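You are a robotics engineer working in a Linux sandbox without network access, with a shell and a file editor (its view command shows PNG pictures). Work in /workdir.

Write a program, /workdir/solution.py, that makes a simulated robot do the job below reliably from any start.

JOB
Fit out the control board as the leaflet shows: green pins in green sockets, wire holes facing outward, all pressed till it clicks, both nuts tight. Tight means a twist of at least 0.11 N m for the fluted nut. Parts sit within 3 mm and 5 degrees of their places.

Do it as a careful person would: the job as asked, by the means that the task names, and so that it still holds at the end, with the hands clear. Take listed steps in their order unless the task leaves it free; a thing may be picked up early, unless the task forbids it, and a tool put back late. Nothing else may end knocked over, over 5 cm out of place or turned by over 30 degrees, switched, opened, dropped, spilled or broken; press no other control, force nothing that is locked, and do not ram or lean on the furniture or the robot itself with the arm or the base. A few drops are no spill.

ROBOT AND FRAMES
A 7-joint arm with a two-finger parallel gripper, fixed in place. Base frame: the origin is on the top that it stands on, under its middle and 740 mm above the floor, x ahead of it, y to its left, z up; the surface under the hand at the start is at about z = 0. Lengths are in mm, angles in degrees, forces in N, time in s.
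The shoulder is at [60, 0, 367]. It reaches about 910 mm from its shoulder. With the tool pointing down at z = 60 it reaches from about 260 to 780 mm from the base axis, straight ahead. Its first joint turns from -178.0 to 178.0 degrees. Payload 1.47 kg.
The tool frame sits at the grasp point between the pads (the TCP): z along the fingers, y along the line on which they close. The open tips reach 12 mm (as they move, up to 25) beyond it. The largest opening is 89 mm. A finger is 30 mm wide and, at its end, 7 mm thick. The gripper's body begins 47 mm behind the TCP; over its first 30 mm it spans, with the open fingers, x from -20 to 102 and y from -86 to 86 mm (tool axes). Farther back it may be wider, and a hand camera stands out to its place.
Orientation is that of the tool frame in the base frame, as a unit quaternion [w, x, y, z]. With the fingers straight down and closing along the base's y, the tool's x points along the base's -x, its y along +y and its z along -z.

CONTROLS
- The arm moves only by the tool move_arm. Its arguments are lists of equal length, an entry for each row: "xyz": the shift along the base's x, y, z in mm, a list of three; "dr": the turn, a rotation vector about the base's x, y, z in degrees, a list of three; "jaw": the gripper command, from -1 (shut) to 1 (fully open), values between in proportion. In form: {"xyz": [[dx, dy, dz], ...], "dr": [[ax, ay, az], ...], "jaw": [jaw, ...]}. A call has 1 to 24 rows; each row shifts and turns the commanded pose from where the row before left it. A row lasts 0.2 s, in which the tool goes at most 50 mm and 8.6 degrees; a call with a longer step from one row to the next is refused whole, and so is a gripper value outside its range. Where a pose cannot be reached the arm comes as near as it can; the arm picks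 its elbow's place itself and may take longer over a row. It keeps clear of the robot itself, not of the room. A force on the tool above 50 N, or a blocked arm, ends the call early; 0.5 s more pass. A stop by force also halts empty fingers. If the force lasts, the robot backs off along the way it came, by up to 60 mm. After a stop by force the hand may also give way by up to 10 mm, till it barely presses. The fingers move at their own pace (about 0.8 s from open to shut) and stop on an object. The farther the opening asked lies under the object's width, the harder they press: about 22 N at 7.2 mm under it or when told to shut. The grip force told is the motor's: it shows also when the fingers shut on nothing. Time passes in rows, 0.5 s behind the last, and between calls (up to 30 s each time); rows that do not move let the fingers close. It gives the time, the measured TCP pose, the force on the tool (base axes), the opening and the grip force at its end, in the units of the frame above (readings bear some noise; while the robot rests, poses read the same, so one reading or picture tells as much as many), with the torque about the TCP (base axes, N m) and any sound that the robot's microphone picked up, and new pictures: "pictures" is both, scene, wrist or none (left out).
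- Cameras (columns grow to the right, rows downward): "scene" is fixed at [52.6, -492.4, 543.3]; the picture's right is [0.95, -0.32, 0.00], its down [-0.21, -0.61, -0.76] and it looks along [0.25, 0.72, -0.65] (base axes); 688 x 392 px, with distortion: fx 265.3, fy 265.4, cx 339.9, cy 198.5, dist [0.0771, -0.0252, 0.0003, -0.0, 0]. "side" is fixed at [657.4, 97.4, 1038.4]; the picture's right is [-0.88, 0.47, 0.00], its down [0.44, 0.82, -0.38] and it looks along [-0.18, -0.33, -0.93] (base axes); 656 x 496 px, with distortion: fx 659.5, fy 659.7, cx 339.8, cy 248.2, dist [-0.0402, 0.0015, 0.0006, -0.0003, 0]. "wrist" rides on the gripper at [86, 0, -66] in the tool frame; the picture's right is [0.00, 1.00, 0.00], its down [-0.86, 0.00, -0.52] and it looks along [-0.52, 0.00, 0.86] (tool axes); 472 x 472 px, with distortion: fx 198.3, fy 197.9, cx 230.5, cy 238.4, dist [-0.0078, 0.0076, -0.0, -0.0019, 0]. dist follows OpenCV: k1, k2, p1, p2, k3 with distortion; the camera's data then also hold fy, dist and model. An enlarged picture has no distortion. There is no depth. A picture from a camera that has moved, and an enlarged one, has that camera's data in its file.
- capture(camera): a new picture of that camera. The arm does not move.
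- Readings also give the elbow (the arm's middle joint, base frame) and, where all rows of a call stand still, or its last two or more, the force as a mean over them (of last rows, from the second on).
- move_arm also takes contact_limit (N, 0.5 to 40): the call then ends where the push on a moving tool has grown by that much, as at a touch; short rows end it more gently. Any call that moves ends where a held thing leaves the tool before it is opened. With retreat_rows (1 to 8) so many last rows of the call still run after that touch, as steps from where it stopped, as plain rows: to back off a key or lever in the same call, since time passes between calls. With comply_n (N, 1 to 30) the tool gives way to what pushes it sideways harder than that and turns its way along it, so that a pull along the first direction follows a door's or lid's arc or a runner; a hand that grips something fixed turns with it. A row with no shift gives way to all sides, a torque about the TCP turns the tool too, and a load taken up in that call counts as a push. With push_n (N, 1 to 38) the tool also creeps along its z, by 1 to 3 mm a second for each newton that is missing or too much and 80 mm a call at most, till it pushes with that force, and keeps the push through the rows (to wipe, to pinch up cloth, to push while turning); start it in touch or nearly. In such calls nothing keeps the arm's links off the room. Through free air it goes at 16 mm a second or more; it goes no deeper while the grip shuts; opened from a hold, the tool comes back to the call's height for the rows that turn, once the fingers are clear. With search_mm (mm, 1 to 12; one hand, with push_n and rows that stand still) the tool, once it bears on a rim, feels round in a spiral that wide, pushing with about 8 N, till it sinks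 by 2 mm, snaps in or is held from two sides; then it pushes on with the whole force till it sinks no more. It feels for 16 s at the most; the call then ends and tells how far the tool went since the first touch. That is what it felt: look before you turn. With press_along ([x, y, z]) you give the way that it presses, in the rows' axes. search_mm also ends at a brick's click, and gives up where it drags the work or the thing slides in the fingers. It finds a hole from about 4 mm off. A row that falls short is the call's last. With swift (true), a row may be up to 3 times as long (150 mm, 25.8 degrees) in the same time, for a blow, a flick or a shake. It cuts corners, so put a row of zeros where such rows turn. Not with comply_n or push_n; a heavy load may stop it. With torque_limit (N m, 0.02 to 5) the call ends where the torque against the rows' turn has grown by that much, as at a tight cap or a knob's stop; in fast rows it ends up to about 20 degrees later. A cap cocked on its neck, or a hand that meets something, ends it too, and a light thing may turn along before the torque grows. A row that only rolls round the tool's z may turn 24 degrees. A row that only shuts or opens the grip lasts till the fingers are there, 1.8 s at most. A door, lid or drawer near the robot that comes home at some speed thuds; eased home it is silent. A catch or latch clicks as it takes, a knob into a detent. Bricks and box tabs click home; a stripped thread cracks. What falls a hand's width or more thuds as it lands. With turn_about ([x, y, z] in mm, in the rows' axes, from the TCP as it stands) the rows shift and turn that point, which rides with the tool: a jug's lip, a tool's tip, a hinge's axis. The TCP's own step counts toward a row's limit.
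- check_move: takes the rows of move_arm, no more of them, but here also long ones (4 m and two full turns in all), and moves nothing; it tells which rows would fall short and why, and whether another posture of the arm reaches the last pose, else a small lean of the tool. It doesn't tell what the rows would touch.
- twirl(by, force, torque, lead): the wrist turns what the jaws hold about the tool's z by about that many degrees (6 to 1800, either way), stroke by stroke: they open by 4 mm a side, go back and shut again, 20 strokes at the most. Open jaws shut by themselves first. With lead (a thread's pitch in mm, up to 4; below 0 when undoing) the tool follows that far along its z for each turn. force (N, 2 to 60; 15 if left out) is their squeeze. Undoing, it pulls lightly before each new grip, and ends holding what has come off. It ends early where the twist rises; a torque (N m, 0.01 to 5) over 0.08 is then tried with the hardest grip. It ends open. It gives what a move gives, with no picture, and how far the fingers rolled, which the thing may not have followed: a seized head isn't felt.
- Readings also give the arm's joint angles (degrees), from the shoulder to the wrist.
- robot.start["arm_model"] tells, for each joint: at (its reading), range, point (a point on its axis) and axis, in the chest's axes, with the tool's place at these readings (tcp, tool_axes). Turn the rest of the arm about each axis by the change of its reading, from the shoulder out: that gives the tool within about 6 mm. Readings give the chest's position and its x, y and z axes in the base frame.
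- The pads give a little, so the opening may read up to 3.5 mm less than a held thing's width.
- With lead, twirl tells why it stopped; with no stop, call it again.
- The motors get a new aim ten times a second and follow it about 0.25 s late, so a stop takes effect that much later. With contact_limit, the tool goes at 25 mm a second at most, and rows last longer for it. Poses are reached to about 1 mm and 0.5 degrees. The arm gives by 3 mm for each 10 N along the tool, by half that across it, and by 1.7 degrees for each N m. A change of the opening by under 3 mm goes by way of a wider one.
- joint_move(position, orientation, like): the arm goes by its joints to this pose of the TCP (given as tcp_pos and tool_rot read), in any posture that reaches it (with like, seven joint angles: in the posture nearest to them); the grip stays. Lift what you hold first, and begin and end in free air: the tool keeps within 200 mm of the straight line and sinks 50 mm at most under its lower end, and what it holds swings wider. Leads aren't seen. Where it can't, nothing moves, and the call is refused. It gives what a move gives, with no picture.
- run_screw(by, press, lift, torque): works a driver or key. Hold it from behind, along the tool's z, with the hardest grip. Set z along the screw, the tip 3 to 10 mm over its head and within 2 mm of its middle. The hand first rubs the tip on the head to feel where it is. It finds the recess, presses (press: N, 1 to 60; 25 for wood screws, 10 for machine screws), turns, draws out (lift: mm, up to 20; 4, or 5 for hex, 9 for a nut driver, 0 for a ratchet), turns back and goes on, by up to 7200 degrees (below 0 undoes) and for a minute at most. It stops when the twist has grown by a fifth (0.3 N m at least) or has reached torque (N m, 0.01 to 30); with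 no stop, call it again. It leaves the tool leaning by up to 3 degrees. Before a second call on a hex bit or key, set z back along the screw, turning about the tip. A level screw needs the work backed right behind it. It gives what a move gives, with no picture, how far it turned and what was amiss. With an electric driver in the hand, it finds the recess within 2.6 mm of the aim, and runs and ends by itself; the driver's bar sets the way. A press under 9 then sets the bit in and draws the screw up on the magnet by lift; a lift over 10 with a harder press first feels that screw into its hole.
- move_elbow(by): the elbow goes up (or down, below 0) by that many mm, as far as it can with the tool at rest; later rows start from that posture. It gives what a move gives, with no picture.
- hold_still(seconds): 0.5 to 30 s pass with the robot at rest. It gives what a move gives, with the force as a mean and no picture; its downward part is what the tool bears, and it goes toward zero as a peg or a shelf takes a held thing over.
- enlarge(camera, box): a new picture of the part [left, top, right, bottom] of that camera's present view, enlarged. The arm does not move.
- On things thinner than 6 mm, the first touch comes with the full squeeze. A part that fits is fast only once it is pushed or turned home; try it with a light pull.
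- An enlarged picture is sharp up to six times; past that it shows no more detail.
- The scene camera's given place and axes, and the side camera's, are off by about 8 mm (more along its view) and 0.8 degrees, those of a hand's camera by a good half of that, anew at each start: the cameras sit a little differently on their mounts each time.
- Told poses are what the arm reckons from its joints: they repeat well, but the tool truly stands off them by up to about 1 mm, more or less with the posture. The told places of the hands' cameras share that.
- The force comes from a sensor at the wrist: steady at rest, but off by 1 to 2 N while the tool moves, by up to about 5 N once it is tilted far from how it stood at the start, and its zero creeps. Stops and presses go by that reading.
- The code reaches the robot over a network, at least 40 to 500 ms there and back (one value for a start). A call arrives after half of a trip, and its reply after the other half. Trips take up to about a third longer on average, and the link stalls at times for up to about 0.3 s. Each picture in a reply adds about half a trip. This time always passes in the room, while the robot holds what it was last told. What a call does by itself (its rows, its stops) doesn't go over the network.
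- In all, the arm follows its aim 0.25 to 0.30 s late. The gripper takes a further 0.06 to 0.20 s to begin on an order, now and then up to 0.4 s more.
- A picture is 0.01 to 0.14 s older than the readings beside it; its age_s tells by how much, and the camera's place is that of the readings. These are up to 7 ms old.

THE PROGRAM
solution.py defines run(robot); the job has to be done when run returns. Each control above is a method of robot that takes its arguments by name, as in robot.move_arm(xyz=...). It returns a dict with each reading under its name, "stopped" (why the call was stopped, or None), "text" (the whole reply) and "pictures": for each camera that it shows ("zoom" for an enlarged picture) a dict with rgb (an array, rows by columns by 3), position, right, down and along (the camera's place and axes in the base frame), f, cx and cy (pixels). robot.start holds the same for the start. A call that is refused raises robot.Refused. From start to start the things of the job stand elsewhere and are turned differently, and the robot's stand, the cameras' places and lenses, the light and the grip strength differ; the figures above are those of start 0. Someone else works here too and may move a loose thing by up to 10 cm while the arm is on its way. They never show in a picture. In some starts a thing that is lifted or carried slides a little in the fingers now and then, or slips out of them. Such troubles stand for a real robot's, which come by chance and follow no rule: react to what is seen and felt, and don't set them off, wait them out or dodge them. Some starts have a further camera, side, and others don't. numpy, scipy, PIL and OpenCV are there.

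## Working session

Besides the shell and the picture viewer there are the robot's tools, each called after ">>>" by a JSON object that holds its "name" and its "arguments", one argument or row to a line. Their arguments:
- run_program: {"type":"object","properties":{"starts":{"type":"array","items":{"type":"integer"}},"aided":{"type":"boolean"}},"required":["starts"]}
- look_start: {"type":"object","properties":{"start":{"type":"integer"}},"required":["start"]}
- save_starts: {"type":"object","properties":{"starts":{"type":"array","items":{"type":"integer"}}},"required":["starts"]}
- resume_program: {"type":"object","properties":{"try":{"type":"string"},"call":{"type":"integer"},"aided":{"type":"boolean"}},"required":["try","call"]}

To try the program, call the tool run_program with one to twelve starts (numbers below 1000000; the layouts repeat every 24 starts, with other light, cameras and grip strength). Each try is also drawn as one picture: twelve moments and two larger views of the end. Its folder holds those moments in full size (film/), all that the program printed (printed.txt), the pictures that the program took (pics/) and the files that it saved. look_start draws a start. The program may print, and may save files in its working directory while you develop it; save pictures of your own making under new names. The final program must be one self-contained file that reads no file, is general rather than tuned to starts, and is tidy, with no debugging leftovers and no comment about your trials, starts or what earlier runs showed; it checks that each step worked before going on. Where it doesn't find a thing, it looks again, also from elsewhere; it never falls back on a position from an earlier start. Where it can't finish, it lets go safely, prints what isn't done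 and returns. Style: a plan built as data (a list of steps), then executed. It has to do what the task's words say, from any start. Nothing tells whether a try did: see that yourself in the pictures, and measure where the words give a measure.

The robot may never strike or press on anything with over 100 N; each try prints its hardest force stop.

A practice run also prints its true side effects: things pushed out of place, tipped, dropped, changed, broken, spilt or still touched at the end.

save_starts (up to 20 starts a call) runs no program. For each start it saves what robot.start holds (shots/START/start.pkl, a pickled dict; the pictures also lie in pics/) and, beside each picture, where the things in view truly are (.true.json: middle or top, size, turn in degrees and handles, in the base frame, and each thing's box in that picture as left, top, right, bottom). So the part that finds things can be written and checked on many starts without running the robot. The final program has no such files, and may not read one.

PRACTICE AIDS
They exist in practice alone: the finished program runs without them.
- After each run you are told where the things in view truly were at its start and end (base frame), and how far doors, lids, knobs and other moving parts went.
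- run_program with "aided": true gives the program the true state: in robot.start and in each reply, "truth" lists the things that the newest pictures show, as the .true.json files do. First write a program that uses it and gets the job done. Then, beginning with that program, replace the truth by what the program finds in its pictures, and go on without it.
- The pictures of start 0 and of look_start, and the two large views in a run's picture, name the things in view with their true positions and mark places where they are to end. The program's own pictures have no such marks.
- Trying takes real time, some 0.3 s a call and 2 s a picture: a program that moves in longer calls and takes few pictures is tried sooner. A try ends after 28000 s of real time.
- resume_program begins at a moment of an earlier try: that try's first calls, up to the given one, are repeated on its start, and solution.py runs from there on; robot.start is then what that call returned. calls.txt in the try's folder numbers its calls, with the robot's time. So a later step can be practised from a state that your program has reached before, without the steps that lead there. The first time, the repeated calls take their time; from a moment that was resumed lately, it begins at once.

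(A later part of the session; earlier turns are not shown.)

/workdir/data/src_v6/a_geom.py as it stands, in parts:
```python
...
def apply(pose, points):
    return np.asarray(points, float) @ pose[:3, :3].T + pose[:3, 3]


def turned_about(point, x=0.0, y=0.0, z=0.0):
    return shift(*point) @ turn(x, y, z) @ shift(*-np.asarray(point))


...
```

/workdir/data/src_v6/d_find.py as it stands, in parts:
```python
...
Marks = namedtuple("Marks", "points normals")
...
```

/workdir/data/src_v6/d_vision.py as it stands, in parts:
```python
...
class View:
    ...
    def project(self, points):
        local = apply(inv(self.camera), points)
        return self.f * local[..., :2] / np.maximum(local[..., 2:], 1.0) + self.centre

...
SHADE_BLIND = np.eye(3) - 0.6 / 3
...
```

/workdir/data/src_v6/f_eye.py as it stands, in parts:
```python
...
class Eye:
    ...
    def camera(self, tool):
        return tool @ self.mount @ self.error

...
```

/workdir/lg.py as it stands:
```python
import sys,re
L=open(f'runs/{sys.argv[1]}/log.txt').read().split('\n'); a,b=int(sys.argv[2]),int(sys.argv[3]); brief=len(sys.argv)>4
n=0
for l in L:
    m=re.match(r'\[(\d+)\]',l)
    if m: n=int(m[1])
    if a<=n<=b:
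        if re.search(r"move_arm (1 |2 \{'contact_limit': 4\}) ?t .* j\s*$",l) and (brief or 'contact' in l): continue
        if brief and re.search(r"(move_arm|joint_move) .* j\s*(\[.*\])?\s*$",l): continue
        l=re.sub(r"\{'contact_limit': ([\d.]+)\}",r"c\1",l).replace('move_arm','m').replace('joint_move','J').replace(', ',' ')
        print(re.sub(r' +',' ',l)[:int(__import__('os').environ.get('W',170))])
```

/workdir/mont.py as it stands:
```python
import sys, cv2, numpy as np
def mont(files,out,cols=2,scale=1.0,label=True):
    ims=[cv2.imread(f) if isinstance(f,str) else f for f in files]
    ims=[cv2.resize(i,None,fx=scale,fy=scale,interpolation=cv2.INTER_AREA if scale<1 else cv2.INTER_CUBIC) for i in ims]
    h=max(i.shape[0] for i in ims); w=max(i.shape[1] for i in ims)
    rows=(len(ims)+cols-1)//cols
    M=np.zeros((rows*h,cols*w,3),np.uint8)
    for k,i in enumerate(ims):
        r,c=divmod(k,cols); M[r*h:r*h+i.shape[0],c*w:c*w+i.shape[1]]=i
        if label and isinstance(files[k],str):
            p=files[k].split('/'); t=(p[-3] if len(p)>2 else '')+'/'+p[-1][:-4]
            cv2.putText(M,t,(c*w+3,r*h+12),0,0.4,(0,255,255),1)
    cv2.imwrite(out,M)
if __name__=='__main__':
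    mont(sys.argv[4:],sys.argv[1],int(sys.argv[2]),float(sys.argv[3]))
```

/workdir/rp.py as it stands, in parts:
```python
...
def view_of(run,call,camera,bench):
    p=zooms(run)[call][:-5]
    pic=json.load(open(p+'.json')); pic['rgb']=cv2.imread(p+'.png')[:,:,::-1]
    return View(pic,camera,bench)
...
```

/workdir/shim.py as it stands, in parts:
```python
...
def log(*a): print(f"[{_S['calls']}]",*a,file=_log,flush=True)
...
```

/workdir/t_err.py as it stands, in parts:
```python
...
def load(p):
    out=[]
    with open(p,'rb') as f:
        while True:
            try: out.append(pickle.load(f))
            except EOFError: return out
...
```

View /workdir/m.jpg

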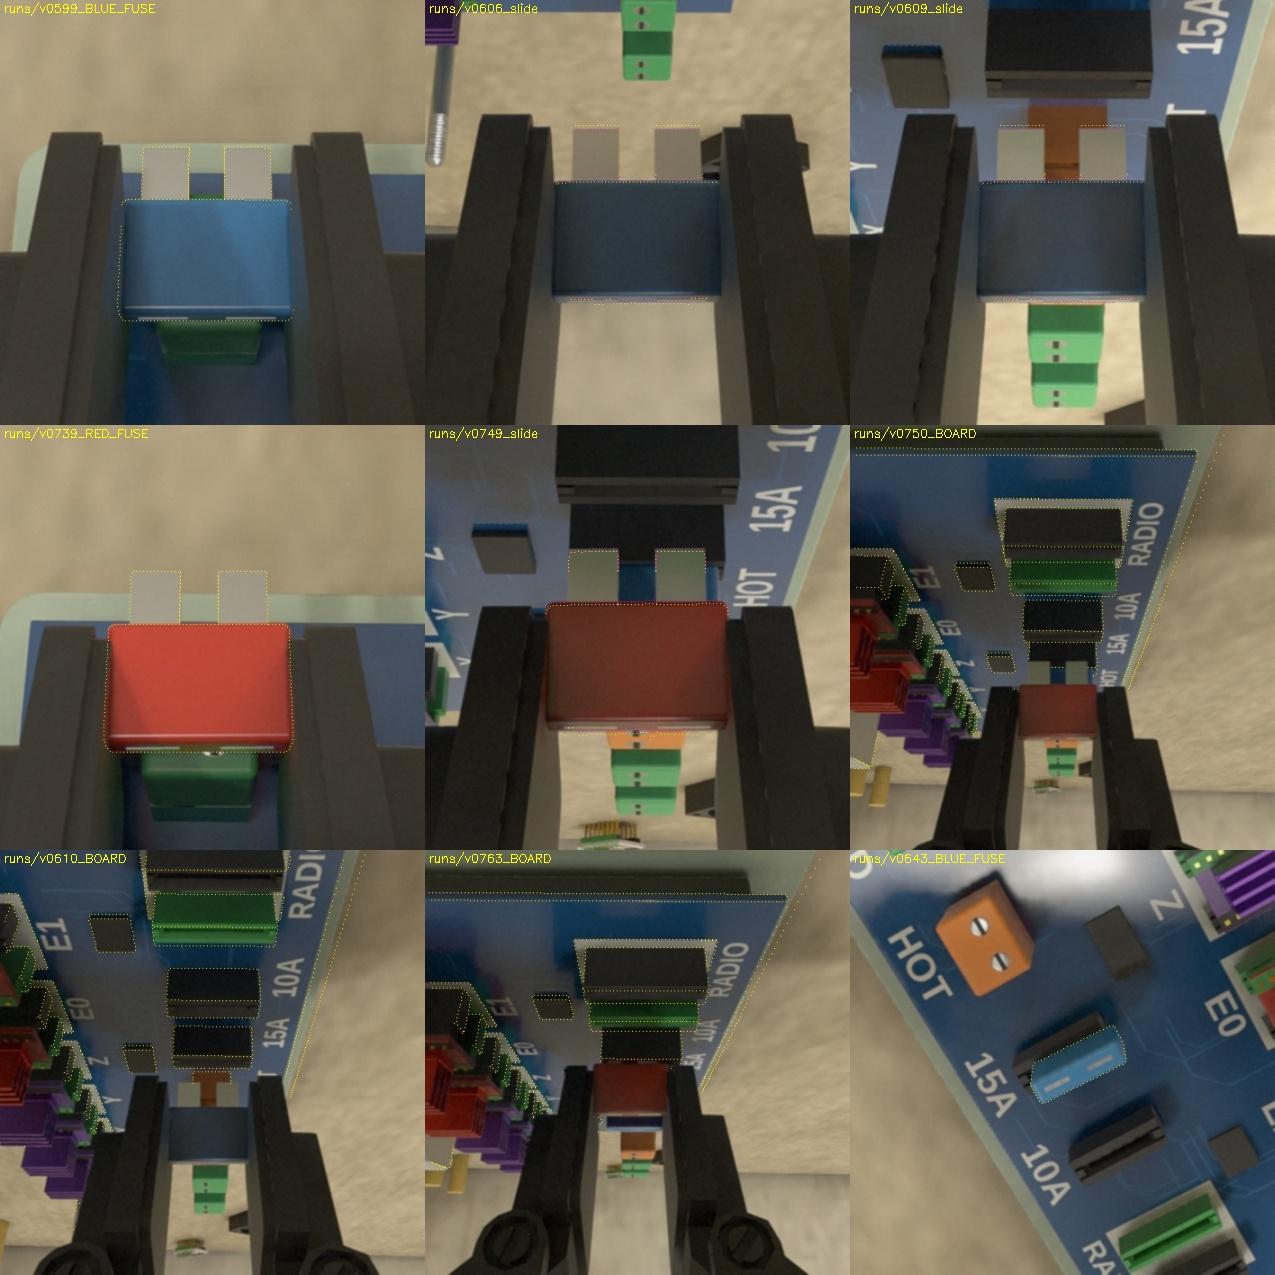

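```bash
cd /workdir && sed -n '/^\[739\]/,/^\[79[2-9]\]/p' runs/028_start2/log.txt | cut -c1-200 | sed 's/  */ /g' | head -80; cat shim.py
```

```text
[739] sight RED_FUSE d [ 0.05 -0.41 0. ] [ 0. -0. 0.1] q 0.62 a 0.85
[739] -- close_on vs plan [-1.31 0.05 -1.93 0.08 0. -0.05] marks 162 z 42.7 TRUE flat fuse d [-0.15 -0.89 -0.69] yaw -162.0 tilt 90 4s
[740] move_arm 6 {'contact_limit': 8} t 1165.0 [212.1, 455.6, 63.8] F [0.4, 0.1, -0.3] w 18.8 28.0 j 
[741] move_arm 6 t 1167.1 [219.2, 396.7, 98.5] F [0.5, -0.2, -0.3] w 18.8 27.4 j 
[742] joint_move t 1172.7 [233.1, 326.9, 284.9] F [0.3, 0.1, -0.3] w 18.8 27.7 j [ 60 -16 2 141 1 56 -1] 
[743] move_arm 1 t 1173.7 [232.8, 326.9, 284.9] F [0.4, 0.3, -0.4] w 18.8 28.2 j 
[744] joint_move t 1178.1 [229.3, 329.0, 133.5] F [0.2, 0.0, -0.2] w 18.8 28.2 j [-21 22 58 163 -44 -12 161] 
[745] move_arm 1 t 1179.1 [229.5, 328.9, 133.4] F [0.3, 0.1, -0.6] w 18.8 28.3 j 
[746] slide [-0.03 0. 0.37] pitch 0.5 gain 0.272 n 162 0.3s
[746] -- check_hold TRUE flat fuse d [-1.45 -1.21 0.11] yaw 97.0 tilt 0 1s
[747] sight BOARD d [ 0.8 -0.89 -0.01] [-0.02 -0.07 0.1 ] q 0.71 a 0.82
[748] move_arm 16 {'contact_limit': 4} t 1184.7 [224.2, 361.7, 67.2] F [0.6, -0.1, -0.5] w 18.8 27.9 j 
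[749] slide [0.03 0. 0.42] pitch 0.0 gain 0.498 n 162 0.3s
[749] -- check_hold TRUE flat fuse d [-2.2 -1.1 0.66] yaw 97.0 tilt 1 1s
[750] sight BOARD d [-0.31 -0.18 -0.01] [ 0.05 -0.05 0.12] q 0.61 a 0.59
[751] move_arm 2 {'contact_limit': 4} t 1187.3 [224.6, 362.0, 63.3] F [0.6, 0.1, -0.9] w 18.8 27.9 j 
[752] move_arm 2 {'contact_limit': 4} t 1188.5 [224.9, 362.0, 63.0] F [0.7, 0.0, -0.5] w 18.8 27.9 j 
[753] move_arm 2 {'contact_limit': 4} t 1189.7 [226.3, 362.5, 62.9] F [0.3, 0.0, -0.9] w 18.8 28.4 j 
[754] move_arm 2 {'contact_limit': 4} t 1190.9 [224.8, 362.0, 63.1] F [0.5, -0.1, -0.5] w 18.8 27.7 j 
[755] move_arm 2 {'contact_limit': 4} t 1192.1 [225.6, 362.8, 61.9] F [0.2, 0.0, -0.5] w 18.8 27.9 j 
[755] -- line_up home 53.1 13s
[756] move_arm 19 {'contact_limit': 9} t 1194.7 [225.9, 363.2, 58.9] F [0.5, 0.9, -0.3] w 18.8 28.6 j stopped in row 9: TOUCH 
[757] move_arm 1 t 1195.7 [226.0, 363.1, 59.0] F [0.3, 1.1, -0.1] w 18.8 27.7 j 
[758] slide [0.02 0. 0.42] pitch 0.0 gain 0.318 n 112 0.2s
[758] -- check_hold TRUE flat fuse d [-2.08 -1.46 0.86] yaw 97.0 tilt 1 1s
[759] move_arm 6 {'push_n': 9, 'press_along': [0, 0, -1]} t 1198.3 [226.1, 362.9, 53.8] F [0.1, 0.3, 10.8] w 18.8 28.2 j 
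[760] move_arm 1 t 1199.3 [226.1, 362.9, 53.8] F [0.0, 0.2, 10.9] w 18.8 27.9 j 
[761] slide [0. 0. 0.42] pitch 0.0 gain 0.567 n 51 0.1s
[761] -- check_hold TRUE flat fuse d [-1.98 -1.42 0.15] yaw 97.0 tilt 1 1s
[762] move_arm 8 {'contact_limit': 4.5} t 1201.5 [226.0, 363.0, 53.9] F [0.3, 0.8, 1.0] w 18.8 27.7 j stopped in row 5: TOUCH 
[763] sight BOARD d [ 0.12 -0.03 -0.01] [ 0.05 -0.04 0.03] q 0.57 a 0.51
[764] move_arm 1 t 1203.5 [226.0, 363.0, 53.9] F [0.4, 0.5, 0.5] w 18.8 27.6 j 
[765] slide [0. 0. 0.42] pitch 0.0 gain 0.569 n 51 0.1s
[765] -- check_hold TRUE flat fuse d [-1.98 -1.63 -0.04] yaw 97.0 tilt 1 1s
[766] move_arm 1 t 1205.3 [225.3, 362.6, 53.4] F [0.1, -0.2, -0.6] w 26.0 0.2 j 
[767] move_arm 7 {'contact_limit': 8} t 1207.5 [227.0, 350.1, 75.1] F [0.4, 0.0, -0.5] w 26.0 0.2 j 
[768] move_arm 4 t 1209.1 [230.2, 326.4, 133.6] F [0.2, 0.3, -0.5] w 26.0 0.0 j 
[769] move_arm 1 t 1210.3 [230.4, 326.6, 133.6] F [0.3, 0.1, -0.5] w 0.0 22.8 j 
[770] joint_move t 1215.4 [224.1, 363.6, 260.4] F [0.1, 0.2, -0.7] w 0.0 22.2 j [ 63 -9 3 138 1 50 -32] 
[771] move_arm 1 t 1216.4 [224.2, 363.5, 260.2] F [0.3, 0.2, -0.6] w 0.0 22.4 j 
[772] joint_move t 1217.8 [224.3, 363.3, 151.7] F [0.3, -0.3, -0.7] w 0.0 23.2 j [ 62 6 4 144 -1 30 -31] 
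[773] move_arm 1 t 1218.7 [224.4, 363.4, 151.4] F [0.6, 0.1, -0.5] w 0.0 23.2 j 
[774] sight BOARD d [-1.57 0.38 -0.01] [ 0.08 -0.04 -0.07] q 0.69 a 0.58
[775] move_arm 18 {'contact_limit': 4} t 1223.8 [222.6, 363.1, 71.3] F [0.2, 0.3, -0.6] w 0.0 22.1 j 
[776] move_arm 2 {'contact_limit': 4} t 1225.0 [222.4, 364.8, 71.4] F [0.0, 0.1, -0.8] w 0.0 22.6 j 
[777] move_arm 2 {'contact_limit': 4} t 1226.2 [223.5, 363.9, 70.2] F [0.4, 0.1, -0.7] w 0.0 22.1 j 
[778] move_arm 21 {'contact_limit': 14} t 1231.2 [223.5, 365.2, 61.6] F [0.0, -0.2, 1.0] w 0.0 21.4 j stopped in row 21: TOUCH 
[779] move_arm 14 {'contact_limit': 20} t 1234.0 [223.4, 365.6, 61.6] F [0.2, -0.7, 2.1] w 0.0 21.8 j stopped in row 10: TOUCH 
[780] move_arm 7 {'contact_limit': 8} t 1236.2 [223.7, 365.1, 86.1] F [0.2, 0.0, -0.2] w 0.0 22.0 j 
[781] move_arm 4 t 1237.8 [222.7, 365.5, 151.6] F [0.1, 0.5, -0.4] w 0.0 22.8 j 
[781] !! attempt TROUBLE the part did not click home
[782] joint_move t 1239.5 [274.3, 436.0, 256.2] F [0.5, 0.0, -0.8] w 0.0 22.9 j [ 60 0 4 135 0 30 0] 
[783] move_arm 1 t 1240.4 [274.2, 435.7, 255.7] F [0.1, 0.1, -0.7] w 0.0 22.1 j 
[784] move_arm 1 t 1242.2 [274.2, 435.6, 255.7] F [0.3, -0.1, -0.6] w 88.8 0.1 j 
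[785] sight BOARD d [ 0.88 -0.08 -0.1 ] [ 0.01 -0.08 -0.05] q 0.80 a 0.65
[785] -- recover 3s
[786] joint_move t 1244.5 [220.4, 360.5, 151.6] F [0.7, 0.1, -0.3] w 88.8 0.0 j [ 60 1 6 157 -2 7 2] 
[787] move_arm 1 t 1245.5 [221.3, 360.5, 151.5] F [0.4, 0.0, -0.7] w 88.8 0.0 j 
[788] move_arm 1 t 1246.5 [221.3, 360.5, 151.6] F [0.4, 0.1, -0.6] w 88.8 0.1 j 
[790] sight BOARD d [-0.72 0.57 -0. ] [ 0.03 -0.03 -0.02] q 0.72 a 0.57
[791] sight RED_FUSE d [ 3.97 1.13 -0. ] [0. 0. 1.68] q 0.72 a 0.78
[791] search RED_FUSE 1 at [225.92 367.86 20.69] yaw -12 tilt 90 q 0.17 a -0.27 0.2s
[791] sight RED_FUSE d [0.27 0.41 0.52] [ 1.91 -1.99 0.36] q 0.85 a 0.76
[791] -- look_again TRUE flat fuse d [ 0.12 -0.86 0.3 ] yaw 99.0 tilt 0 1s
[791] -- standing_in False 4s
[791] -- choose fuse in 10A: at [226.88 365.86 27.7 ] lean 0/0 w 18.8 cost 0.5 0s
[792] joint_move t 1252.4 [226.7, 366.4, 141.1] F [0.3, 0.3, -0.6] w 88.8 0.1 j [ 68 8 -2 143 1 29 146] 
# ---- dev shim
import pickle as _pk, time as _tm, os as _os, traceback as _tb
np.set_printoptions(suppress=True,linewidth=200,precision=2)
_T0=_tm.time(); _CAP=2400
_log=open('log.txt','w'); _n=[0]; _S={'calls':0}
def log(*a): print(f"[{_S['calls']}]",*a,file=_log,flush=True)
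def _overlay(view,scene,name):
    rgb=np.clip((view.image-0.05)*view.bench,0,255); im=(255*(rgb[:,:,::-1]/255.)**0.75).astype(np.uint8).copy()
    b,p=scene[0]; e=visible_edges(b,p,list(scene[1:]),view,step=4)
    for u in e.pixels: cv2.circle(im,tuple(np.round(u).astype(int).tolist()),0,(0,255,255),-1)
    cv2.imwrite(f'v{_S["calls"]:04d}_{name}.jpg',im)
def _name(body):
    for k,v in globals().items():
        if isinstance(v,Kind) and v.body is body: return k
    return 'BOARD' if body is BOARD else 'FINGERS'
_sight=sight; _search=search
def sight(body,pose,view,leeway,others=(),*a,**k):
    s=_sight(body,pose,view,leeway,others,*a,**k); _S['view']=view
    if not _S.get('in'):
        import sys; fr=sys._getframe(1); me=fr.f_locals.get('self'); arm=getattr(me,'arm',None)
        with open('sights.pkl','ab') as fh: _pk.dump(dict(call=_S['calls'],who=fr.f_code.co_name,name=_name(body),prior=pose,pose=s.pose,q=s.quality,a=s.agreement,leeway=leeway,camera=view.camera,bench=view.bench,tool=arm and arm.pose,opening=arm and arm.opening),fh)
        log('  sight',_name(body),'d',apply(s.pose,body.middle)-apply(pose,body.middle),six_of(s.pose@inv(pose))[3:],'q %.2f a %.2f'%s[1:3]); _overlay(view,[(body,s.pose)]+list(others),_name(body))
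    return s
def search(body,rests,view,near,within,others=(),*a,**k):
    _S['in']=1; t=_tm.time(); s=_search(body,rests,view,near,within,others,*a,**k); _S['in']=0
    log('  search',_name(body),len(rests),'at',apply(s.pose,body.middle),'yaw %.0f tilt %.0f'%(heading(s.pose[:,0]),angle_between(s.pose[:3,2],UP)),'q %.2f a %.2f'%s[1:3],'%.1fs'%(_tm.time()-t)); _overlay(view,[(body,s.pose)]+list(others),'s_'+_name(body))
    return s
_sa=search_askew
def search_askew(body,view,near,within,scene):
    _S['in']=1; t=_tm.time(); s=_sa(body,view,near,within,scene); _S['in']=0; m=apply(s.pose,body.middle)
    log('  askew',_name(body),'at',m,'tilt %.0f'%angle_between(s.pose[:3,2],UP),'q %.2f a %.2f'%s[1:3],'%.1fs'%(_tm.time()-t),_truth(m)); _overlay(view,[(body,s.pose)]+list(scene),'a_'+_name(body))
    _pk.dump(dict(name=_name(body),near=near,within=within,scene=[(_name(b),p) for b,p in scene],camera=view.camera,bench=view.bench,truth=_S.get('truth')),open(f'a{_S["calls"]:04d}.pkl','wb'))
    return s
_slide_of=slide_of
def slide_of(marks,view,tool):
    t=_tm.time(); m,g=_slide_of(marks,view,tool); c=marks.points.mean(0)
    log('  slide',apply(m,c)-c,'pitch %.1f gain %.3f n %d %.1fs'%(six_of(m)[4],g,len(marks.points),_tm.time()-t))
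    rgb=np.clip((view.image-0.05)*view.bench,0,255); im=(255*(rgb[:,:,::-1]/255.)**0.75).astype(np.uint8).copy()
    for u in view.project(apply(tool,marks.points)): cv2.circle(im,tuple(np.round(u).astype(int).tolist()),0,(0,255,255),-1)
    for u in view.project(apply(tool@m,marks.points)): cv2.circle(im,tuple(np.round(u).astype(int).tolist()),0,(255,0,255),-1)
    cv2.imwrite(f'v{_S["calls"]:04d}_slide.jpg',im)
    _pk.dump(dict(points=marks.points,normals=marks.normals,camera=view.camera,f=view.f,centre=view.centre,bench=view.bench,tool=tool,truth=_S.get('truth')),open(f's{_S["calls"]:04d}.pkl','wb'))
    return m,g
class _Robot:
    def __init__(s,r): s.r=r; s.start=r.start; s.Refused=r.Refused
    def __getattr__(s,n):
        def f(**k):
            _S['calls']+=1
            if _tm.time()-_T0>_CAP and not _S.get('over'): _S['over']=1; raise Defeat('DEV TIME CAP')
            try: r=getattr(s.r,n)(**k)
            except s.Refused as e: log(n,'REFUSED',str(e)[:200]); raise
            if 'truth' in r and n=='enlarge': _S['truth']=r['truth']
            if n=='enlarge' and not _S.get('k'): _S['k']=1; log('enlarge keys',list(r))
            if n=='enlarge' and any(w in r['text'] for w in ('heard','snap','thud')): log('enlarge HEARD',r['text'][:300])
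            if n!='enlarge':
                o={a:b for a,b in k.items() if a not in('xyz','dr','jaw','position','orientation','like')}
                extra={a:b for a,b in r.items() if a not in s.start and a not in('truth','mean force','stops so far') and not a.startswith('stopped') and not a.startswith('joints allow')}
                log(n,len(k.get('xyz',[])) or '',o or '','t',r['time'],r['tcp_pos'],'F',r['contact_force'],'w',r['gripper_width'],r['gripper_force'],'j',(str(np.round(r['joint angles']).astype(int))+(' DEV %.0f'%np.abs(np.array(r['joint angles'])-k['like']).max() if np.abs(np.array(r['joint angles'])-k['like']).max()>25 else '')) if n=='joint_move' else '',(r['stopped'] or '').replace('the force on the tool changed by as much as was asked','TOUCH').split('; the commanded')[0][:140],extra or '','')
            return r
        return f
def _trace(cls,name,fmt):
    f=getattr(cls,name)
    def g(s,*a,**k):
        t=_tm.time()
        try: r=f(s,*a,**k)
        except Trouble as e: log('!!',name,'TROUBLE',e); raise
        log('--',name,fmt(s,a,r),'%.0fs'%(_tm.time()-t)); return r
    setattr(cls,name,g)
def _truth(p):
    T=_S.get('truth')
    if not T: return ''
    L=T if isinstance(T,list) else T.get('things',[])
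    if not L: return ''
    t=min(L,key=lambda t:norm(np.array(t['centre'])-p)); return f"TRUE {t['name']} d {np.array(t['centre'])-p} yaw {t['yaw']} tilt {t['tilt']}"
if 'Fitter' in globals():
    _ln=lambda T:'%.0f'%angle_between(T[:3,2],-UP)
    _hp=lambda s:apply(s.arm.pose@s.hold.pose,s.hold.body.middle)
    _trace(Fitter,'choose',lambda s,a,r:f"{a[0].name}: at {r[0].middle()} lean {_ln(r[0].pose@r[1].tool)}/{r[1].goal and _ln(r[1].goal.pose@r[1].tool)} w {r[1].width:.1f} cost {r[1].cost:.1f} {'ROUGH' if r[1].goal is None else ('STAGE' if r[1].goal.pose is r[1].goal.rest else 'TIP') if r[1].goal.onward else ''}")
    _trace(Hand,'close_on',lambda s,a,r:f"vs plan {six_of(s.hold.pose@a[1].tool)} marks {len(s.hold.marks.points)} z {a[0].pose[2,3]:.1f} {_truth(_hp(s))}")
    _trace(Hand,'check_hold',lambda s,a,r:f"{'SLID '+str(apply(s.hold.pose,s.hold.body.middle)-apply(s.hold.taken,s.hold.body.middle))+str(six_of(s.hold.pose@inv(s.hold.taken))[3:]) if r else ''} {_truth(_hp(s))}")
    def _flip(s,a,r):
        t=a[0]
        if len(t.kind.symmetries)>1: return _truth(t.middle())
        _S['in']=1; m=[sight(t.kind.body,t.pose@turn(z=y),_S['view'],AT_REST,s.scene(t),2) for y in (0,180)]; _S['in']=0
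        return 'flip q %.2f/%.2f a %.2f/%.2f'%(m[0][1],m[1][1],m[0][2],m[1][2])+' yaw %.0f '%heading(t.pose[:,0])+_truth(t.middle())
    _trace(Hand,'look_again',_flip)
    _trace(Fitter,'line_up',lambda s,a,r:f"home {r:.1f}")
    _trace(Hand,'set_down',lambda s,a,r:"")
    _trace(Fitter,'standing_in',lambda s,a,r:f"{r is not None}")
    _trace(Hand,'lay_aside',lambda s,a,r:"")
    _trace(Hand,'drag_clear',lambda s,a,r:f"{a[0].middle()}")
    _trace(Scout,'leads',lambda s,a,r:f"{a[0].name} {[x.round() for x in r]}")
    _trace(Scout,'examine',lambda s,a,r:f"{r} {_truth(a[1])}")
    def _hs(s,a,r):
        st,t=a; out=f"{r:.1f}"
        if len(st.kind.symmetries)==1:
            _S['in']=1; m=[sight(st.kind.body,s.room.board@st.seat@turn(z=y),_S['view'],[0.3,0.3,2,1,1,3],s.scene(t)) for y in (0,180)]; _S['in']=0
            out+=' flip q %.2f/%.2f a %.2f/%.2f'%(m[0][1],m[1][1],m[0][2],m[1][2])
        return out+' '+_truth(apply(s.room.board@st.seat,st.kind.body.middle))
    _trace(Fitter,'height_seen',_hs)
    _trace(Fitter,'recover',lambda s,a,r:"")
    _trace(Scout,'seek',lambda s,a,r:f'{a[0].name} {r}')
    _trace(Scout,'survey',lambda s,a,r:f"{len(s.room.loose)} parts, err {six_of(s.eye.error)}")
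    _trace(Fitter,'attempt',lambda s,a,r:"DONE "+a[0].name)
    _way=Scout.way_to
    def _wt(s,goal,joints,load):
        r=_way(s,goal,joints,load)
        if r is None:
            log('NO WAY from',s.arm.joints,'to',joints); room=s.room
            _pk.dump(dict(goal=goal,joints=joints,load=load,at=s.arm.joints,pose=s.arm.pose,opening=s.arm.opening,board=room.board,loose=[(_name(t.kind.body),t.pose) for t in room.loose],fitted=[x.name for x in room.fitted]),open(f'noway{_S["calls"]}.pkl','wb'))
        return r
    Scout.way_to=_wt
    _survey=Scout.survey
    def _sv(s,kinds):
        _survey(s,kinds); room=s.room
        _pk.dump(dict(error=s.eye.error,bench=s.eye.bench,board=room.board,loose=[(_name(t.kind.body),t.pose) for t in room.loose],tall=room.tall,clutter=room.clutter,bare=room.bare,bearing=s.bearing,start={k:v for k,v in s.arm.robot.start.items() if k!='pictures'}),open('world.pkl','wb'))
    Scout.survey=_sv
if 'run' in globals():
    _run=run
    def run(robot):
        t=_tm.time()
        try: _run(_Robot(robot))
        finally: print('real %.0f s'%(_tm.time()-t))
```

```bash
cd /workdir && for r in runs/02[0-8]_*; do grep -H "SLID" $r/log.txt 2>/dev/null | sed 's/  */ /g; s/runs.//; s/.log.txt//; s/-- check_hold//' | awk -F'[][]' '{n=$2; if (n-last>8 || n<last) print; last=n}'; done | cut -c1-170
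```

```text
020_start0:[727]  SLID [ 1.04 0. -0.01][-0. 5.5 -0. ] TRUE tall spacer d [-1.84 1.22 0.33] yaw -142.0 tilt 0 1s
020_start4:[454]  SLID [ 1.09 0. -0.99][ 0. -0.5 -0. ] TRUE terminal block d [ 1.01 -0.7 -1.4 ] yaw -179.0 tilt 0 1s
021_start5:[511]  SLID [ 0.79 0. -1.22][ -0. -19. 0.] TRUE flat fuse d [ 1.15 1.65 -1.61] yaw -1.0 tilt 1 1s
021_start5:[524]  SLID [ 0.2 -0. -0.49][ -0. -16. 0.] TRUE flat fuse d [ 0.11 0.95 -0.35] yaw -1.0 tilt 1 1s
021_start5:[608]  SLID [ 0.03 0. -0.05][-0. -8.5 -0. ] TRUE flat fuse d [ 0.34 1.04 -0.29] yaw 0.0 tilt 0 1s
021_start7:[704]  SLID [-0.63 0. 0.59][-0. 1. 0.] TRUE tall spacer d [ 0.76 -0.39 0.68] yaw -6.0 tilt 0 1s
021_start8:[256]  SLID [0.52 0. 2.03][-0. -0. -0.] TRUE axis driver d [ 0.42 -0.85 -0.73] yaw 174.0 tilt 1 2s
021_start8:[312]  SLID [0.24 0. 0.99][ 0. 0. -0.] TRUE extruder driver d [-0.04 -1.16 -1.04] yaw 173.0 tilt 0 2s
021_start8:[491]  SLID [ 0.67 0. -1.1 ][ 0. -27.5 0. ] TRUE flat fuse d [ 0.39 -0.68 -0.8 ] yaw -7.0 tilt 0 1s
021_start8:[502]  SLID [ 0.71 0. -1.05][ 0. -27. 0.] TRUE flat fuse d [ 0.61 -0.65 -0.74] yaw -7.0 tilt 0 1s
021_start8:[514]  SLID [ 0.69 0. -1.05][ 0. -26.5 0. ] TRUE flat fuse d [ 0.8 -0.39 -1.02] yaw -7.0 tilt 0 1s
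022_start8:[282]  SLID [0.31 0. 2.34][ 0. -1. 0.] TRUE extruder driver d [-0.75 -0.42 -0.6 ] yaw 174.0 tilt 0 1s
022_start8:[474]  SLID [0.42 0. 0.81][ 0. -2. -0.] TRUE terminal block d [-1.19 -0.62 -1.32] yaw 173.0 tilt 2 1s
022_start8:[822]  SLID [ 1.28 0. -1.68][-0. -0. -0.] TRUE tall spacer d [-1. 0.51 -0.52] yaw 76.0 tilt 1 1s
022_start8:[833]  SLID [ 1.46 0. -2.67][-0. -2. 0.] TRUE tall spacer d [-0.84 0.25 0.04] yaw 87.0 tilt 2 1s
022_start8:[979]  SLID [-0.11 0. 5.06][ 0. -0.5 -0. ] TRUE fan bracket d [-0.23 0.94 0.77] yaw 173.0 tilt 0 1s
022_start8:[1136]  SLID [-0.31 0. -1.53][-0. -0. -0.] TRUE fluted nut d [-0.64 0.58 0.32] yaw -46.0 tilt 1 1s
022_start9:[317]  SLID [0.35 0. 1.13][0. 0.5 0. ] TRUE extruder driver d [-0.3 -0.62 -1.11] yaw -175.0 tilt 0 1s
022_start9:[563]  SLID [0.65 0. 1.04][ 0. 0.5 -0. ] TRUE flat fuse d [ 0.19 0.12 -1.68] yaw -134.0 tilt 90 1s
024_start3:[64]  SLID [-0.16 0. 1.27][-0. -1.5 0. ] TRUE terminal block d [ 0.38 -2.16 -0.51] yaw 180.0 tilt 0 2s
024_start4:[281]  SLID [-1.36 0. 0.59][-0. -4.5 0. ] TRUE axis driver d [ 2.9 0.23 -1.39] yaw -1.0 tilt 5 1s
024_start4:[576]  SLID [ 0.85 0. -0.74][ 0. -0.5 -0. ] TRUE terminal block d [ 0.85 -0.38 -1.33] yaw -180.0 tilt 0 1s
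025_start4:[689]  SLID [ 1.04 0. -0.99][ 0. -0.5 0. ] TRUE terminal block d [ 0.34 -0.02 -1.43] yaw 180.0 tilt 0 1s
028_start0:[990]  SLID [ 0.25 -0. -0.3 ][0. 3. 0.] TRUE tall spacer d [-1.65 0.66 0.14] yaw -146.0 tilt 1 1s
028_start2:[371]  SLID [0.03 0. 1.35][0. 0.5 0. ] TRUE terminal block d [-0.25 -0.09 -1.78] yaw -83.0 tilt 1 1s
028_start2:[606]  SLID [-0.54 0. 0.64][-0. -7. 0.] TRUE flat fuse d [-1.57 -1.71 0.32] yaw 97.0 tilt 0 1s
028_start2:[817]  SLID [ 0.32 0. -0.36][ 0. 4. -0.] TRUE flat fuse d [-2.23 -0.06 -0.4 ] yaw 97.0 tilt 1 1s
028_start2:[1040]  SLID [ 0.29 -0. -0.48][ 0. 1.5 -0. ] TRUE tall spacer d [-4.53 -3.23 1.73] yaw -172.0 tilt 3 1s
028_start2:[1071]  SLID [ 0.29 -0. -0.48][ 0. 1.5 -0. ] TRUE tall spacer d [-4.13 -3.42 0.93] yaw -172.0 tilt 1 1s
028_start3:[242]  SLID [-0.01 0. 2.97][ 0. -0. -0.] TRUE axis driver d [ 0.5 -0.39 -0.02] yaw 180.0 tilt 0 2s
028_start3:[664]  SLID [ 0.03 0. -0.16][ 0. -6.5 -0. ] TRUE flat fuse d [ 0.94 -0.31 -0.08] yaw 1.0 tilt 0 1s
```

```bash
cd /workdir && cat rp.py; for x in "021_start5 600 625" "028_start3 655 680" "020_start0 720 740" "028_start2 810 825" "028_start0 985 1000" "024_start4 270 290"; do set -- $x; echo $x; python3 lg.py $1 $2 $3 b | grep -E "slide|check_hold"; done; ls runs/021_start5/s0*.pkl | wc -l
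```

```text
"""replay helpers"""
import pickle,json,glob,os,re,numpy as np,cv2
from mont import mont
for _f in sorted(os.listdir('/workdir/src')):
    if _f.endswith('.py'): exec(compile(open('/workdir/src/'+_f).read(),_f,'exec'))
np.set_printoptions(suppress=True,linewidth=200,precision=2)
KINDS={k:v for k,v in list(globals().items()) if isinstance(v,Kind)}
def sights(run):
    f=open(f'/workdir/runs/{run}/sights.pkl','rb'); L=[]
    while True:
        try: L.append(pickle.load(f))
        except EOFError: return L
@cache
def zooms(run):
    files=sorted(glob.glob(f'/workdir/runs/{run}/pics/*_zoom.json'),key=lambda p:int(os.path.basename(p).split('_')[0]))
    logged={int(m[1]) for l in open(f'/workdir/runs/{run}/log.txt') for m in [re.match(r'\[(\d+)\] (move_arm|joint_move|twirl|hold_still)',l)] if m}
    calls=[n for n in range(1,5000) if n not in logged]
    return dict(zip(calls,files))
def view_of(run,call,camera,bench):
    p=zooms(run)[call][:-5]
    pic=json.load(open(p+'.json')); pic['rgb']=cv2.imread(p+'.png')[:,:,::-1]
    return View(pic,camera,bench)
def ov(view,scene,which=(0,),S=1):
    rgb=np.clip((view.image-0.05)*view.bench,0,255); im=(255*(rgb[:,:,::-1]/255.)**0.75).astype(np.uint8).copy()
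    if S!=1: im=cv2.resize(im,None,fx=S,fy=S,interpolation=cv2.INTER_CUBIC)
    for k in which:
        b,p=scene[k]; e=visible_edges(b,p,[s for i,s in enumerate(scene) if i!=k],view,step=4)
        for u in e.pixels: cv2.circle(im,tuple(np.round((u+0.5)*S-0.5).astype(int).tolist()),0,(0,255,255),-1)
    return im
021_start5 600 625
[600] slide [-0.21 0. 0.22] pitch -3.5 gain 0.047 n 127 0.2s
[600] -- check_hold TRUE flat fuse d [-0.54 1.34 -0.49] yaw 0.0 tilt 0 1s
[603] slide [0.06 0. 0.06] pitch -3.0 gain 0.028 n 127 0.2s
[603] -- check_hold TRUE flat fuse d [ 0.21 0.9 -0.55] yaw -1.0 tilt 0 1s
[608] slide [0. 0. 0.] pitch -8.5 gain 0.111 n 127 0.2s
[608] -- check_hold SLID [ 0.03 0. -0.05][-0. -8.5 -0. ] TRUE flat fuse d [ 0.34 1.04 -0.29] yaw 0.0 tilt 0 1s
028_start3 655 680
[664] slide [-0.06 0. -0.06] pitch -6.5 gain 0.136 n 116 0.3s
[664] -- check_hold SLID [ 0.03 0. -0.16][ 0. -6.5 -0. ] TRUE flat fuse d [ 0.94 -0.31 -0.08] yaw 1.0 tilt 0 1s
[667] slide [-0.12 0. -0.11] pitch -5.5 gain 0.189 n 116 0.2s
[667] -- check_hold SLID [-0.04 0. -0.2 ][ 0. -5.5 0. ] TRUE flat fuse d [-0.04 -0.4 -0.54] yaw 1.0 tilt 7 1s
[674] slide [-0.06 0. -0.06] pitch -1.5 gain 0.019 n 90 0.2s
[674] -- check_hold TRUE flat fuse d [ 0.78 0.04 -0.01] yaw 1.0 tilt 5 1s
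[676] slide [-0.06 0. -0.06] pitch -1.5 gain 0.018 n 90 0.2s
[676] -- check_hold TRUE flat fuse d [ 0.68 0.04 -0.01] yaw 1.0 tilt 5 1s
020_start0 720 740
[720] slide [ 0.23 0. -0.2 ] pitch 0.0 gain 0.003 n 96 0.3s
[720] -- check_hold TRUE tall spacer d [-2.35 1.7 -0.5 ] yaw -143.0 tilt 0 1s
[724] slide [ 0.5 0. -0.34] pitch 0.0 gain 0.005 n 96 0.5s
[724] -- check_hold TRUE tall spacer d [-2.28 1.85 -0.47] yaw -143.0 tilt 0 1s
[727] slide [0.25 0. 0.29] pitch 5.5 gain 0.162 n 96 0.2s
[727] -- check_hold SLID [ 1.04 0. -0.01][-0. 5.5 -0. ] TRUE tall spacer d [-1.84 1.22 0.33] yaw -142.0 tilt 0 1s
028_start2 810 825
[811] slide [-0.15 0. -0.16] pitch 1.0 gain 0.266 n 108 0.3s
[811] -- check_hold TRUE flat fuse d [-2.48 -0.19 -0.04] yaw 97.0 tilt 0 1s
[817] slide [ 0.07 0. -0.37] pitch 4.0 gain 0.420 n 86 0.3s
[817] -- check_hold SLID [ 0.32 0. -0.36][ 0. 4. -0.] TRUE flat fuse d [-2.23 -0.06 -0.4 ] yaw 97.0 tilt 1 1s
[819] slide [ 0.07 0. -0.37] pitch 4.0 gain 0.421 n 86 0.3s
[819] -- check_hold SLID [ 0.32 0. -0.36][ 0. 4. -0.] TRUE flat fuse d [-2.23 -0.06 -0.4 ] yaw 97.0 tilt 1 1s
028_start0 985 1000
[985] slide [ 0.07 0. -0.37] pitch 3.5 gain 0.023 n 124 0.3s
[985] -- check_hold TRUE tall spacer d [-1.88 1.72 0.67] yaw -145.0 tilt 1 1s
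[990] slide [-0.15 0. -0.16] pitch 3.0 gain 0.222 n 51 0.1s
[990] -- check_hold SLID [ 0.25 -0. -0.3 ][0. 3. 0.] TRUE tall spacer d [-1.65 0.66 0.14] yaw -146.0 tilt 1 1s
024_start4 270 290
[281] slide [-1.48 0. 1.07] pitch -4.5 gain 0.148 n 434 0.7s
[281] -- check_hold SLID [-1.36 0. 0.59][-0. -4.5 0. ] TRUE axis driver d [ 2.9 0.23 -1.39] yaw -1.0 tilt 5 1s
68
```

```bash
cd /workdir && cat > t_slide.py <<'E'
from rp import *
import sys
def slide2(marks, view, tool, pitchy):
    middle, logs = marks.points.mean(0), np.log(view.image) @ SHADE_BLIND.astype(np.float32)
    ray = (middle - apply(inv(tool), view.camera[:3, 3])) * [1, 0, 1]
    ways = np.array([np.cross(ray, [0, 1, 0]), ray]) / norm(ray)
    def merits(image, pitch, shifts):
        slides = shifts @ ways
        pixels = view.project(apply(tool, apply(turned_about(middle, y=pitch), marks.points) + slides[:, None]))
        sides = [cv2.remap(image, (pixels + k * marks.normals).astype(np.float32), None, cv2.INTER_LINEAR, borderMode=cv2.BORDER_REPLICATE) for k in (-6, -2, 2, 6)]
        steps = norm(np.diff(sides, axis=0), axis=-1)
        peaks = np.maximum(steps[1] - 0.25 * (steps[0] + steps[2]), 0)
        return (peaks / (peaks + 0.08)).mean(1) - 0.004 * norm(slides, axis=1) - 0.012 * np.abs(slides[:, 0]) - 0.002 * abs(pitch)
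    best = np.zeros(3)
    for blur, strides, counts in ((2.0, [0.3, 1.5, 2.0], [24, 4, 14*pitchy]), (1.0, [0.08, 0.3, 0.5], [6, 6, 5*pitchy])):
        image = cv2.GaussianBlur(logs, (0, 0), blur)
        across, along, pitches = [at + stride * np.arange(-count, count + 1) for at, stride, count in zip(best, strides, counts)]
        shifts = np.array(list(product(across, along)))
        table = np.array([merits(image, pitch, shifts) for pitch in pitches])
        row, column = np.unravel_index(table.argmax(), table.shape)
        best = np.r_[shifts[column], pitches[row]]
    return best, table.max(), merits(image, 0, np.zeros((1, 2)))[0]
for run in sorted(glob.glob('runs/02[0-8]_*')):
    name=os.path.basename(run)
    if not os.path.exists(run+'/log.txt'): continue
    L=open(run+'/log.txt').read().split('\n')
    for i,l in enumerate(L):
        m=re.match(r'\[(\d+)\] +slide .* pitch (\S+) gain (\S+)',l)
        if m and abs(float(m[2]))>=2.5 and float(m[3])>0.1:
            c=int(m[1]); f=f'{run}/s{c:04d}.pkl'
            if not os.path.exists(f): continue
            d=pickle.load(open(f,'rb'))
            try: v=view_of(name,c,d['camera'],d['bench'])
            except Exception as e: print(name,c,e); continue
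            mk=Marks(d['points'],d['normals'])
            a=slide2(mk,v,d['tool'],1); b=slide2(mk,v,d['tool'],0)
            print(name,c,len(mk.points),a[0],'%.2f'%a[1],'|',b[0],'%.2f'%b[1],'| %.2f'%a[2],' diff %.2f'%(a[1]-b[1]),re.sub(' +',' ',L[i+1].split('TRUE')[-1]))
E
python3 t_slide.py
```

```text
020_start0 727 96 [-0.38  0.    5.5 ] 0.70 | [ 0.16 -0.3   0.  ] 0.58 | 0.54  diff 0.12  tall spacer d [-1.84 1.22 0.33] yaw -142.0 tilt 0 1s
021_start5 511 128 [  0.3  -1.2 -19. ] 0.70 | [-0.08  0.3   0.  ] 0.62 | 0.57  diff 0.09  flat fuse d [ 1.15 1.65 -1.61] yaw -1.0 tilt 1 1s
021_start5 512 128 [  0.3  -1.2 -19. ] 0.70 | [-0.08  0.3   0.  ] 0.61 | 0.57  diff 0.09  flat fuse d [ 1.15 1.65 -1.6 ] yaw -1.0 tilt 1 1s
021_start5 524 128 [  0.22  -0.3  -16.  ] 0.72 | [-0.08  0.3   0.  ] 0.61 | 0.58  diff 0.11  flat fuse d [ 0.11 0.95 -0.35] yaw -1.0 tilt 1 1s
021_start5 525 128 [  0.22  -0.3  -16.  ] 0.72 | [-0.08  0.3   0.  ] 0.61 | 0.58  diff 0.11  flat fuse d [ 0.12 0.94 -0.33] yaw -1.0 tilt 1 1s
021_start5 608 127 [ 0.   0.  -8.5] 0.75 | [-0.08  0.    0.  ] 0.65 | 0.64  diff 0.10  flat fuse d [ 0.34 1.04 -0.29] yaw 0.0 tilt 0 1s
021_start8 491 131 [  0.68  -0.9  -28.  ] 0.68 | [0.08 0.   0.  ] 0.52 | 0.51  diff 0.16  flat fuse d [ 0.39 -0.68 -0.8 ] yaw -7.0 tilt 0 1s
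021_start8 492 131 [  0.6  -0.9 -28. ] 0.68 | [0. 0. 0.] 0.52 | 0.52  diff 0.16  flat fuse d [ 0.39 -0.68 -0.8 ] yaw -7.0 tilt 0 1s
021_start8 502 131 [  0.6  -0.9 -27.5] 0.66 | [-0.08  0.    0.  ] 0.50 | 0.49  diff 0.16  flat fuse d [ 0.61 -0.65 -0.74] yaw -7.0 tilt 0 1s
021_start8 503 131 [  0.6  -1.2 -27.5] 0.67 | [-0.08  0.    0.  ] 0.52 | 0.51  diff 0.15  flat fuse d [ 0.62 -0.67 -0.73] yaw -7.0 tilt 0 1s
021_start8 514 131 [  0.6  -0.6 -26.5] 0.67 | [ 0.08 -0.9   0.  ] 0.51 | 0.51  diff 0.16  flat fuse d [ 0.8 -0.39 -1.02] yaw -7.0 tilt 0 1s
021_start8 515 131 [  0.6  -0.6 -26.5] 0.67 | [ 0.08 -0.9   0.  ] 0.51 | 0.51  diff 0.16  flat fuse d [ 0.5 -0.36 -0.92] yaw -7.0 tilt 0 1s
022_start8 1009 315 [-2.4  2.4  2. ] 0.75 | [-2.78  2.4   0.  ] 0.71 | 0.46  diff 0.05  fan bracket d [-1.07 1.32 -1.58] yaw 173.0 tilt 5 1s
024_start4 281 434 [ 0.3  1.8 -4.5] 0.70 | [ 0.22 -0.3   0.  ] 0.62 | 0.55  diff 0.08  axis driver d [ 2.9 0.23 -1.39] yaw -1.0 tilt 5 1s
028_start0 990 51 [0.22 0.   3.  ] 0.75 | [0.68 0.   0.  ] 0.70 | 0.53  diff 0.05  tall spacer d [-1.65 0.66 0.14] yaw -146.0 tilt 1 1s
028_start2 606 121 [-0.08  0.9  -7.  ] 0.73 | [0. 3. 0.] 0.63 | 0.51  diff 0.10  flat fuse d [-1.57 -1.71 0.32] yaw 97.0 tilt 0 1s
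028_start2 609 121 [-0.08  0.6  -6.5 ] 0.79 | [0.  2.1 0. ] 0.70 | 0.58  diff 0.09  flat fuse d [-1.98 -0.98 0.38] yaw 97.0 tilt 8 1s
028_start2 617 44 [-0.22  0.   -4.5 ] 0.78 | [-0.22  0.    0.  ] 0.77 | 0.58  diff 0.01  flat fuse d [-1.67 -1.44 0.9 ] yaw 97.0 tilt 6 1s
028_start2 619 44 [-0.22  0.   -4.5 ] 0.78 | [-0.22  0.    0.  ] 0.77 | 0.58  diff 0.01  flat fuse d [-1.66 -1.54 0.91] yaw 97.0 tilt 6 1s
028_start2 817 86 [ 0.22 -0.3   4.  ] 0.84 | [ 0.14 -2.1   0.  ] 0.81 | 0.42  diff 0.03  flat fuse d [-2.23 -0.06 -0.4 ] yaw 97.0 tilt 1 1s
028_start2 819 86 [ 0.22 -0.3   4.  ] 0.83 | [ 0.14 -2.1   0.  ] 0.81 | 0.41  diff 0.03  flat fuse d [-2.23 -0.06 -0.4 ] yaw 97.0 tilt 1 1s
028_start2 1079 72 [-1.96  1.2  21.5 ] 0.47 | [0.52 2.1  0.  ] 0.54 | 0.29  diff -0.06  tall spacer d [-2.53 -1.91 3.47] yaw -172.0 tilt 1 1s
028_start3 664 116 [ 0.08  0.   -6.5 ] 0.73 | [0.  6.9 0. ] 0.66 | 0.59  diff 0.07  flat fuse d [ 0.94 -0.31 -0.08] yaw 1.0 tilt 0 1s
028_start3 667 116 [ 0.16  0.   -5.5 ] 0.80 | [-0.08  6.3   0.  ] 0.73 | 0.61  diff 0.07  flat fuse d [-0.04 -0.4 -0.54] yaw 1.0 tilt 7 1s
028_start3 743 140 [-0.16  0.3  -4.5 ] 0.82 | [0.  1.5 0. ] 0.78 | 0.71  diff 0.04  flat fuse d [ 0.34 0.32 -0.61] yaw 1.0 tilt 1 1s
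```

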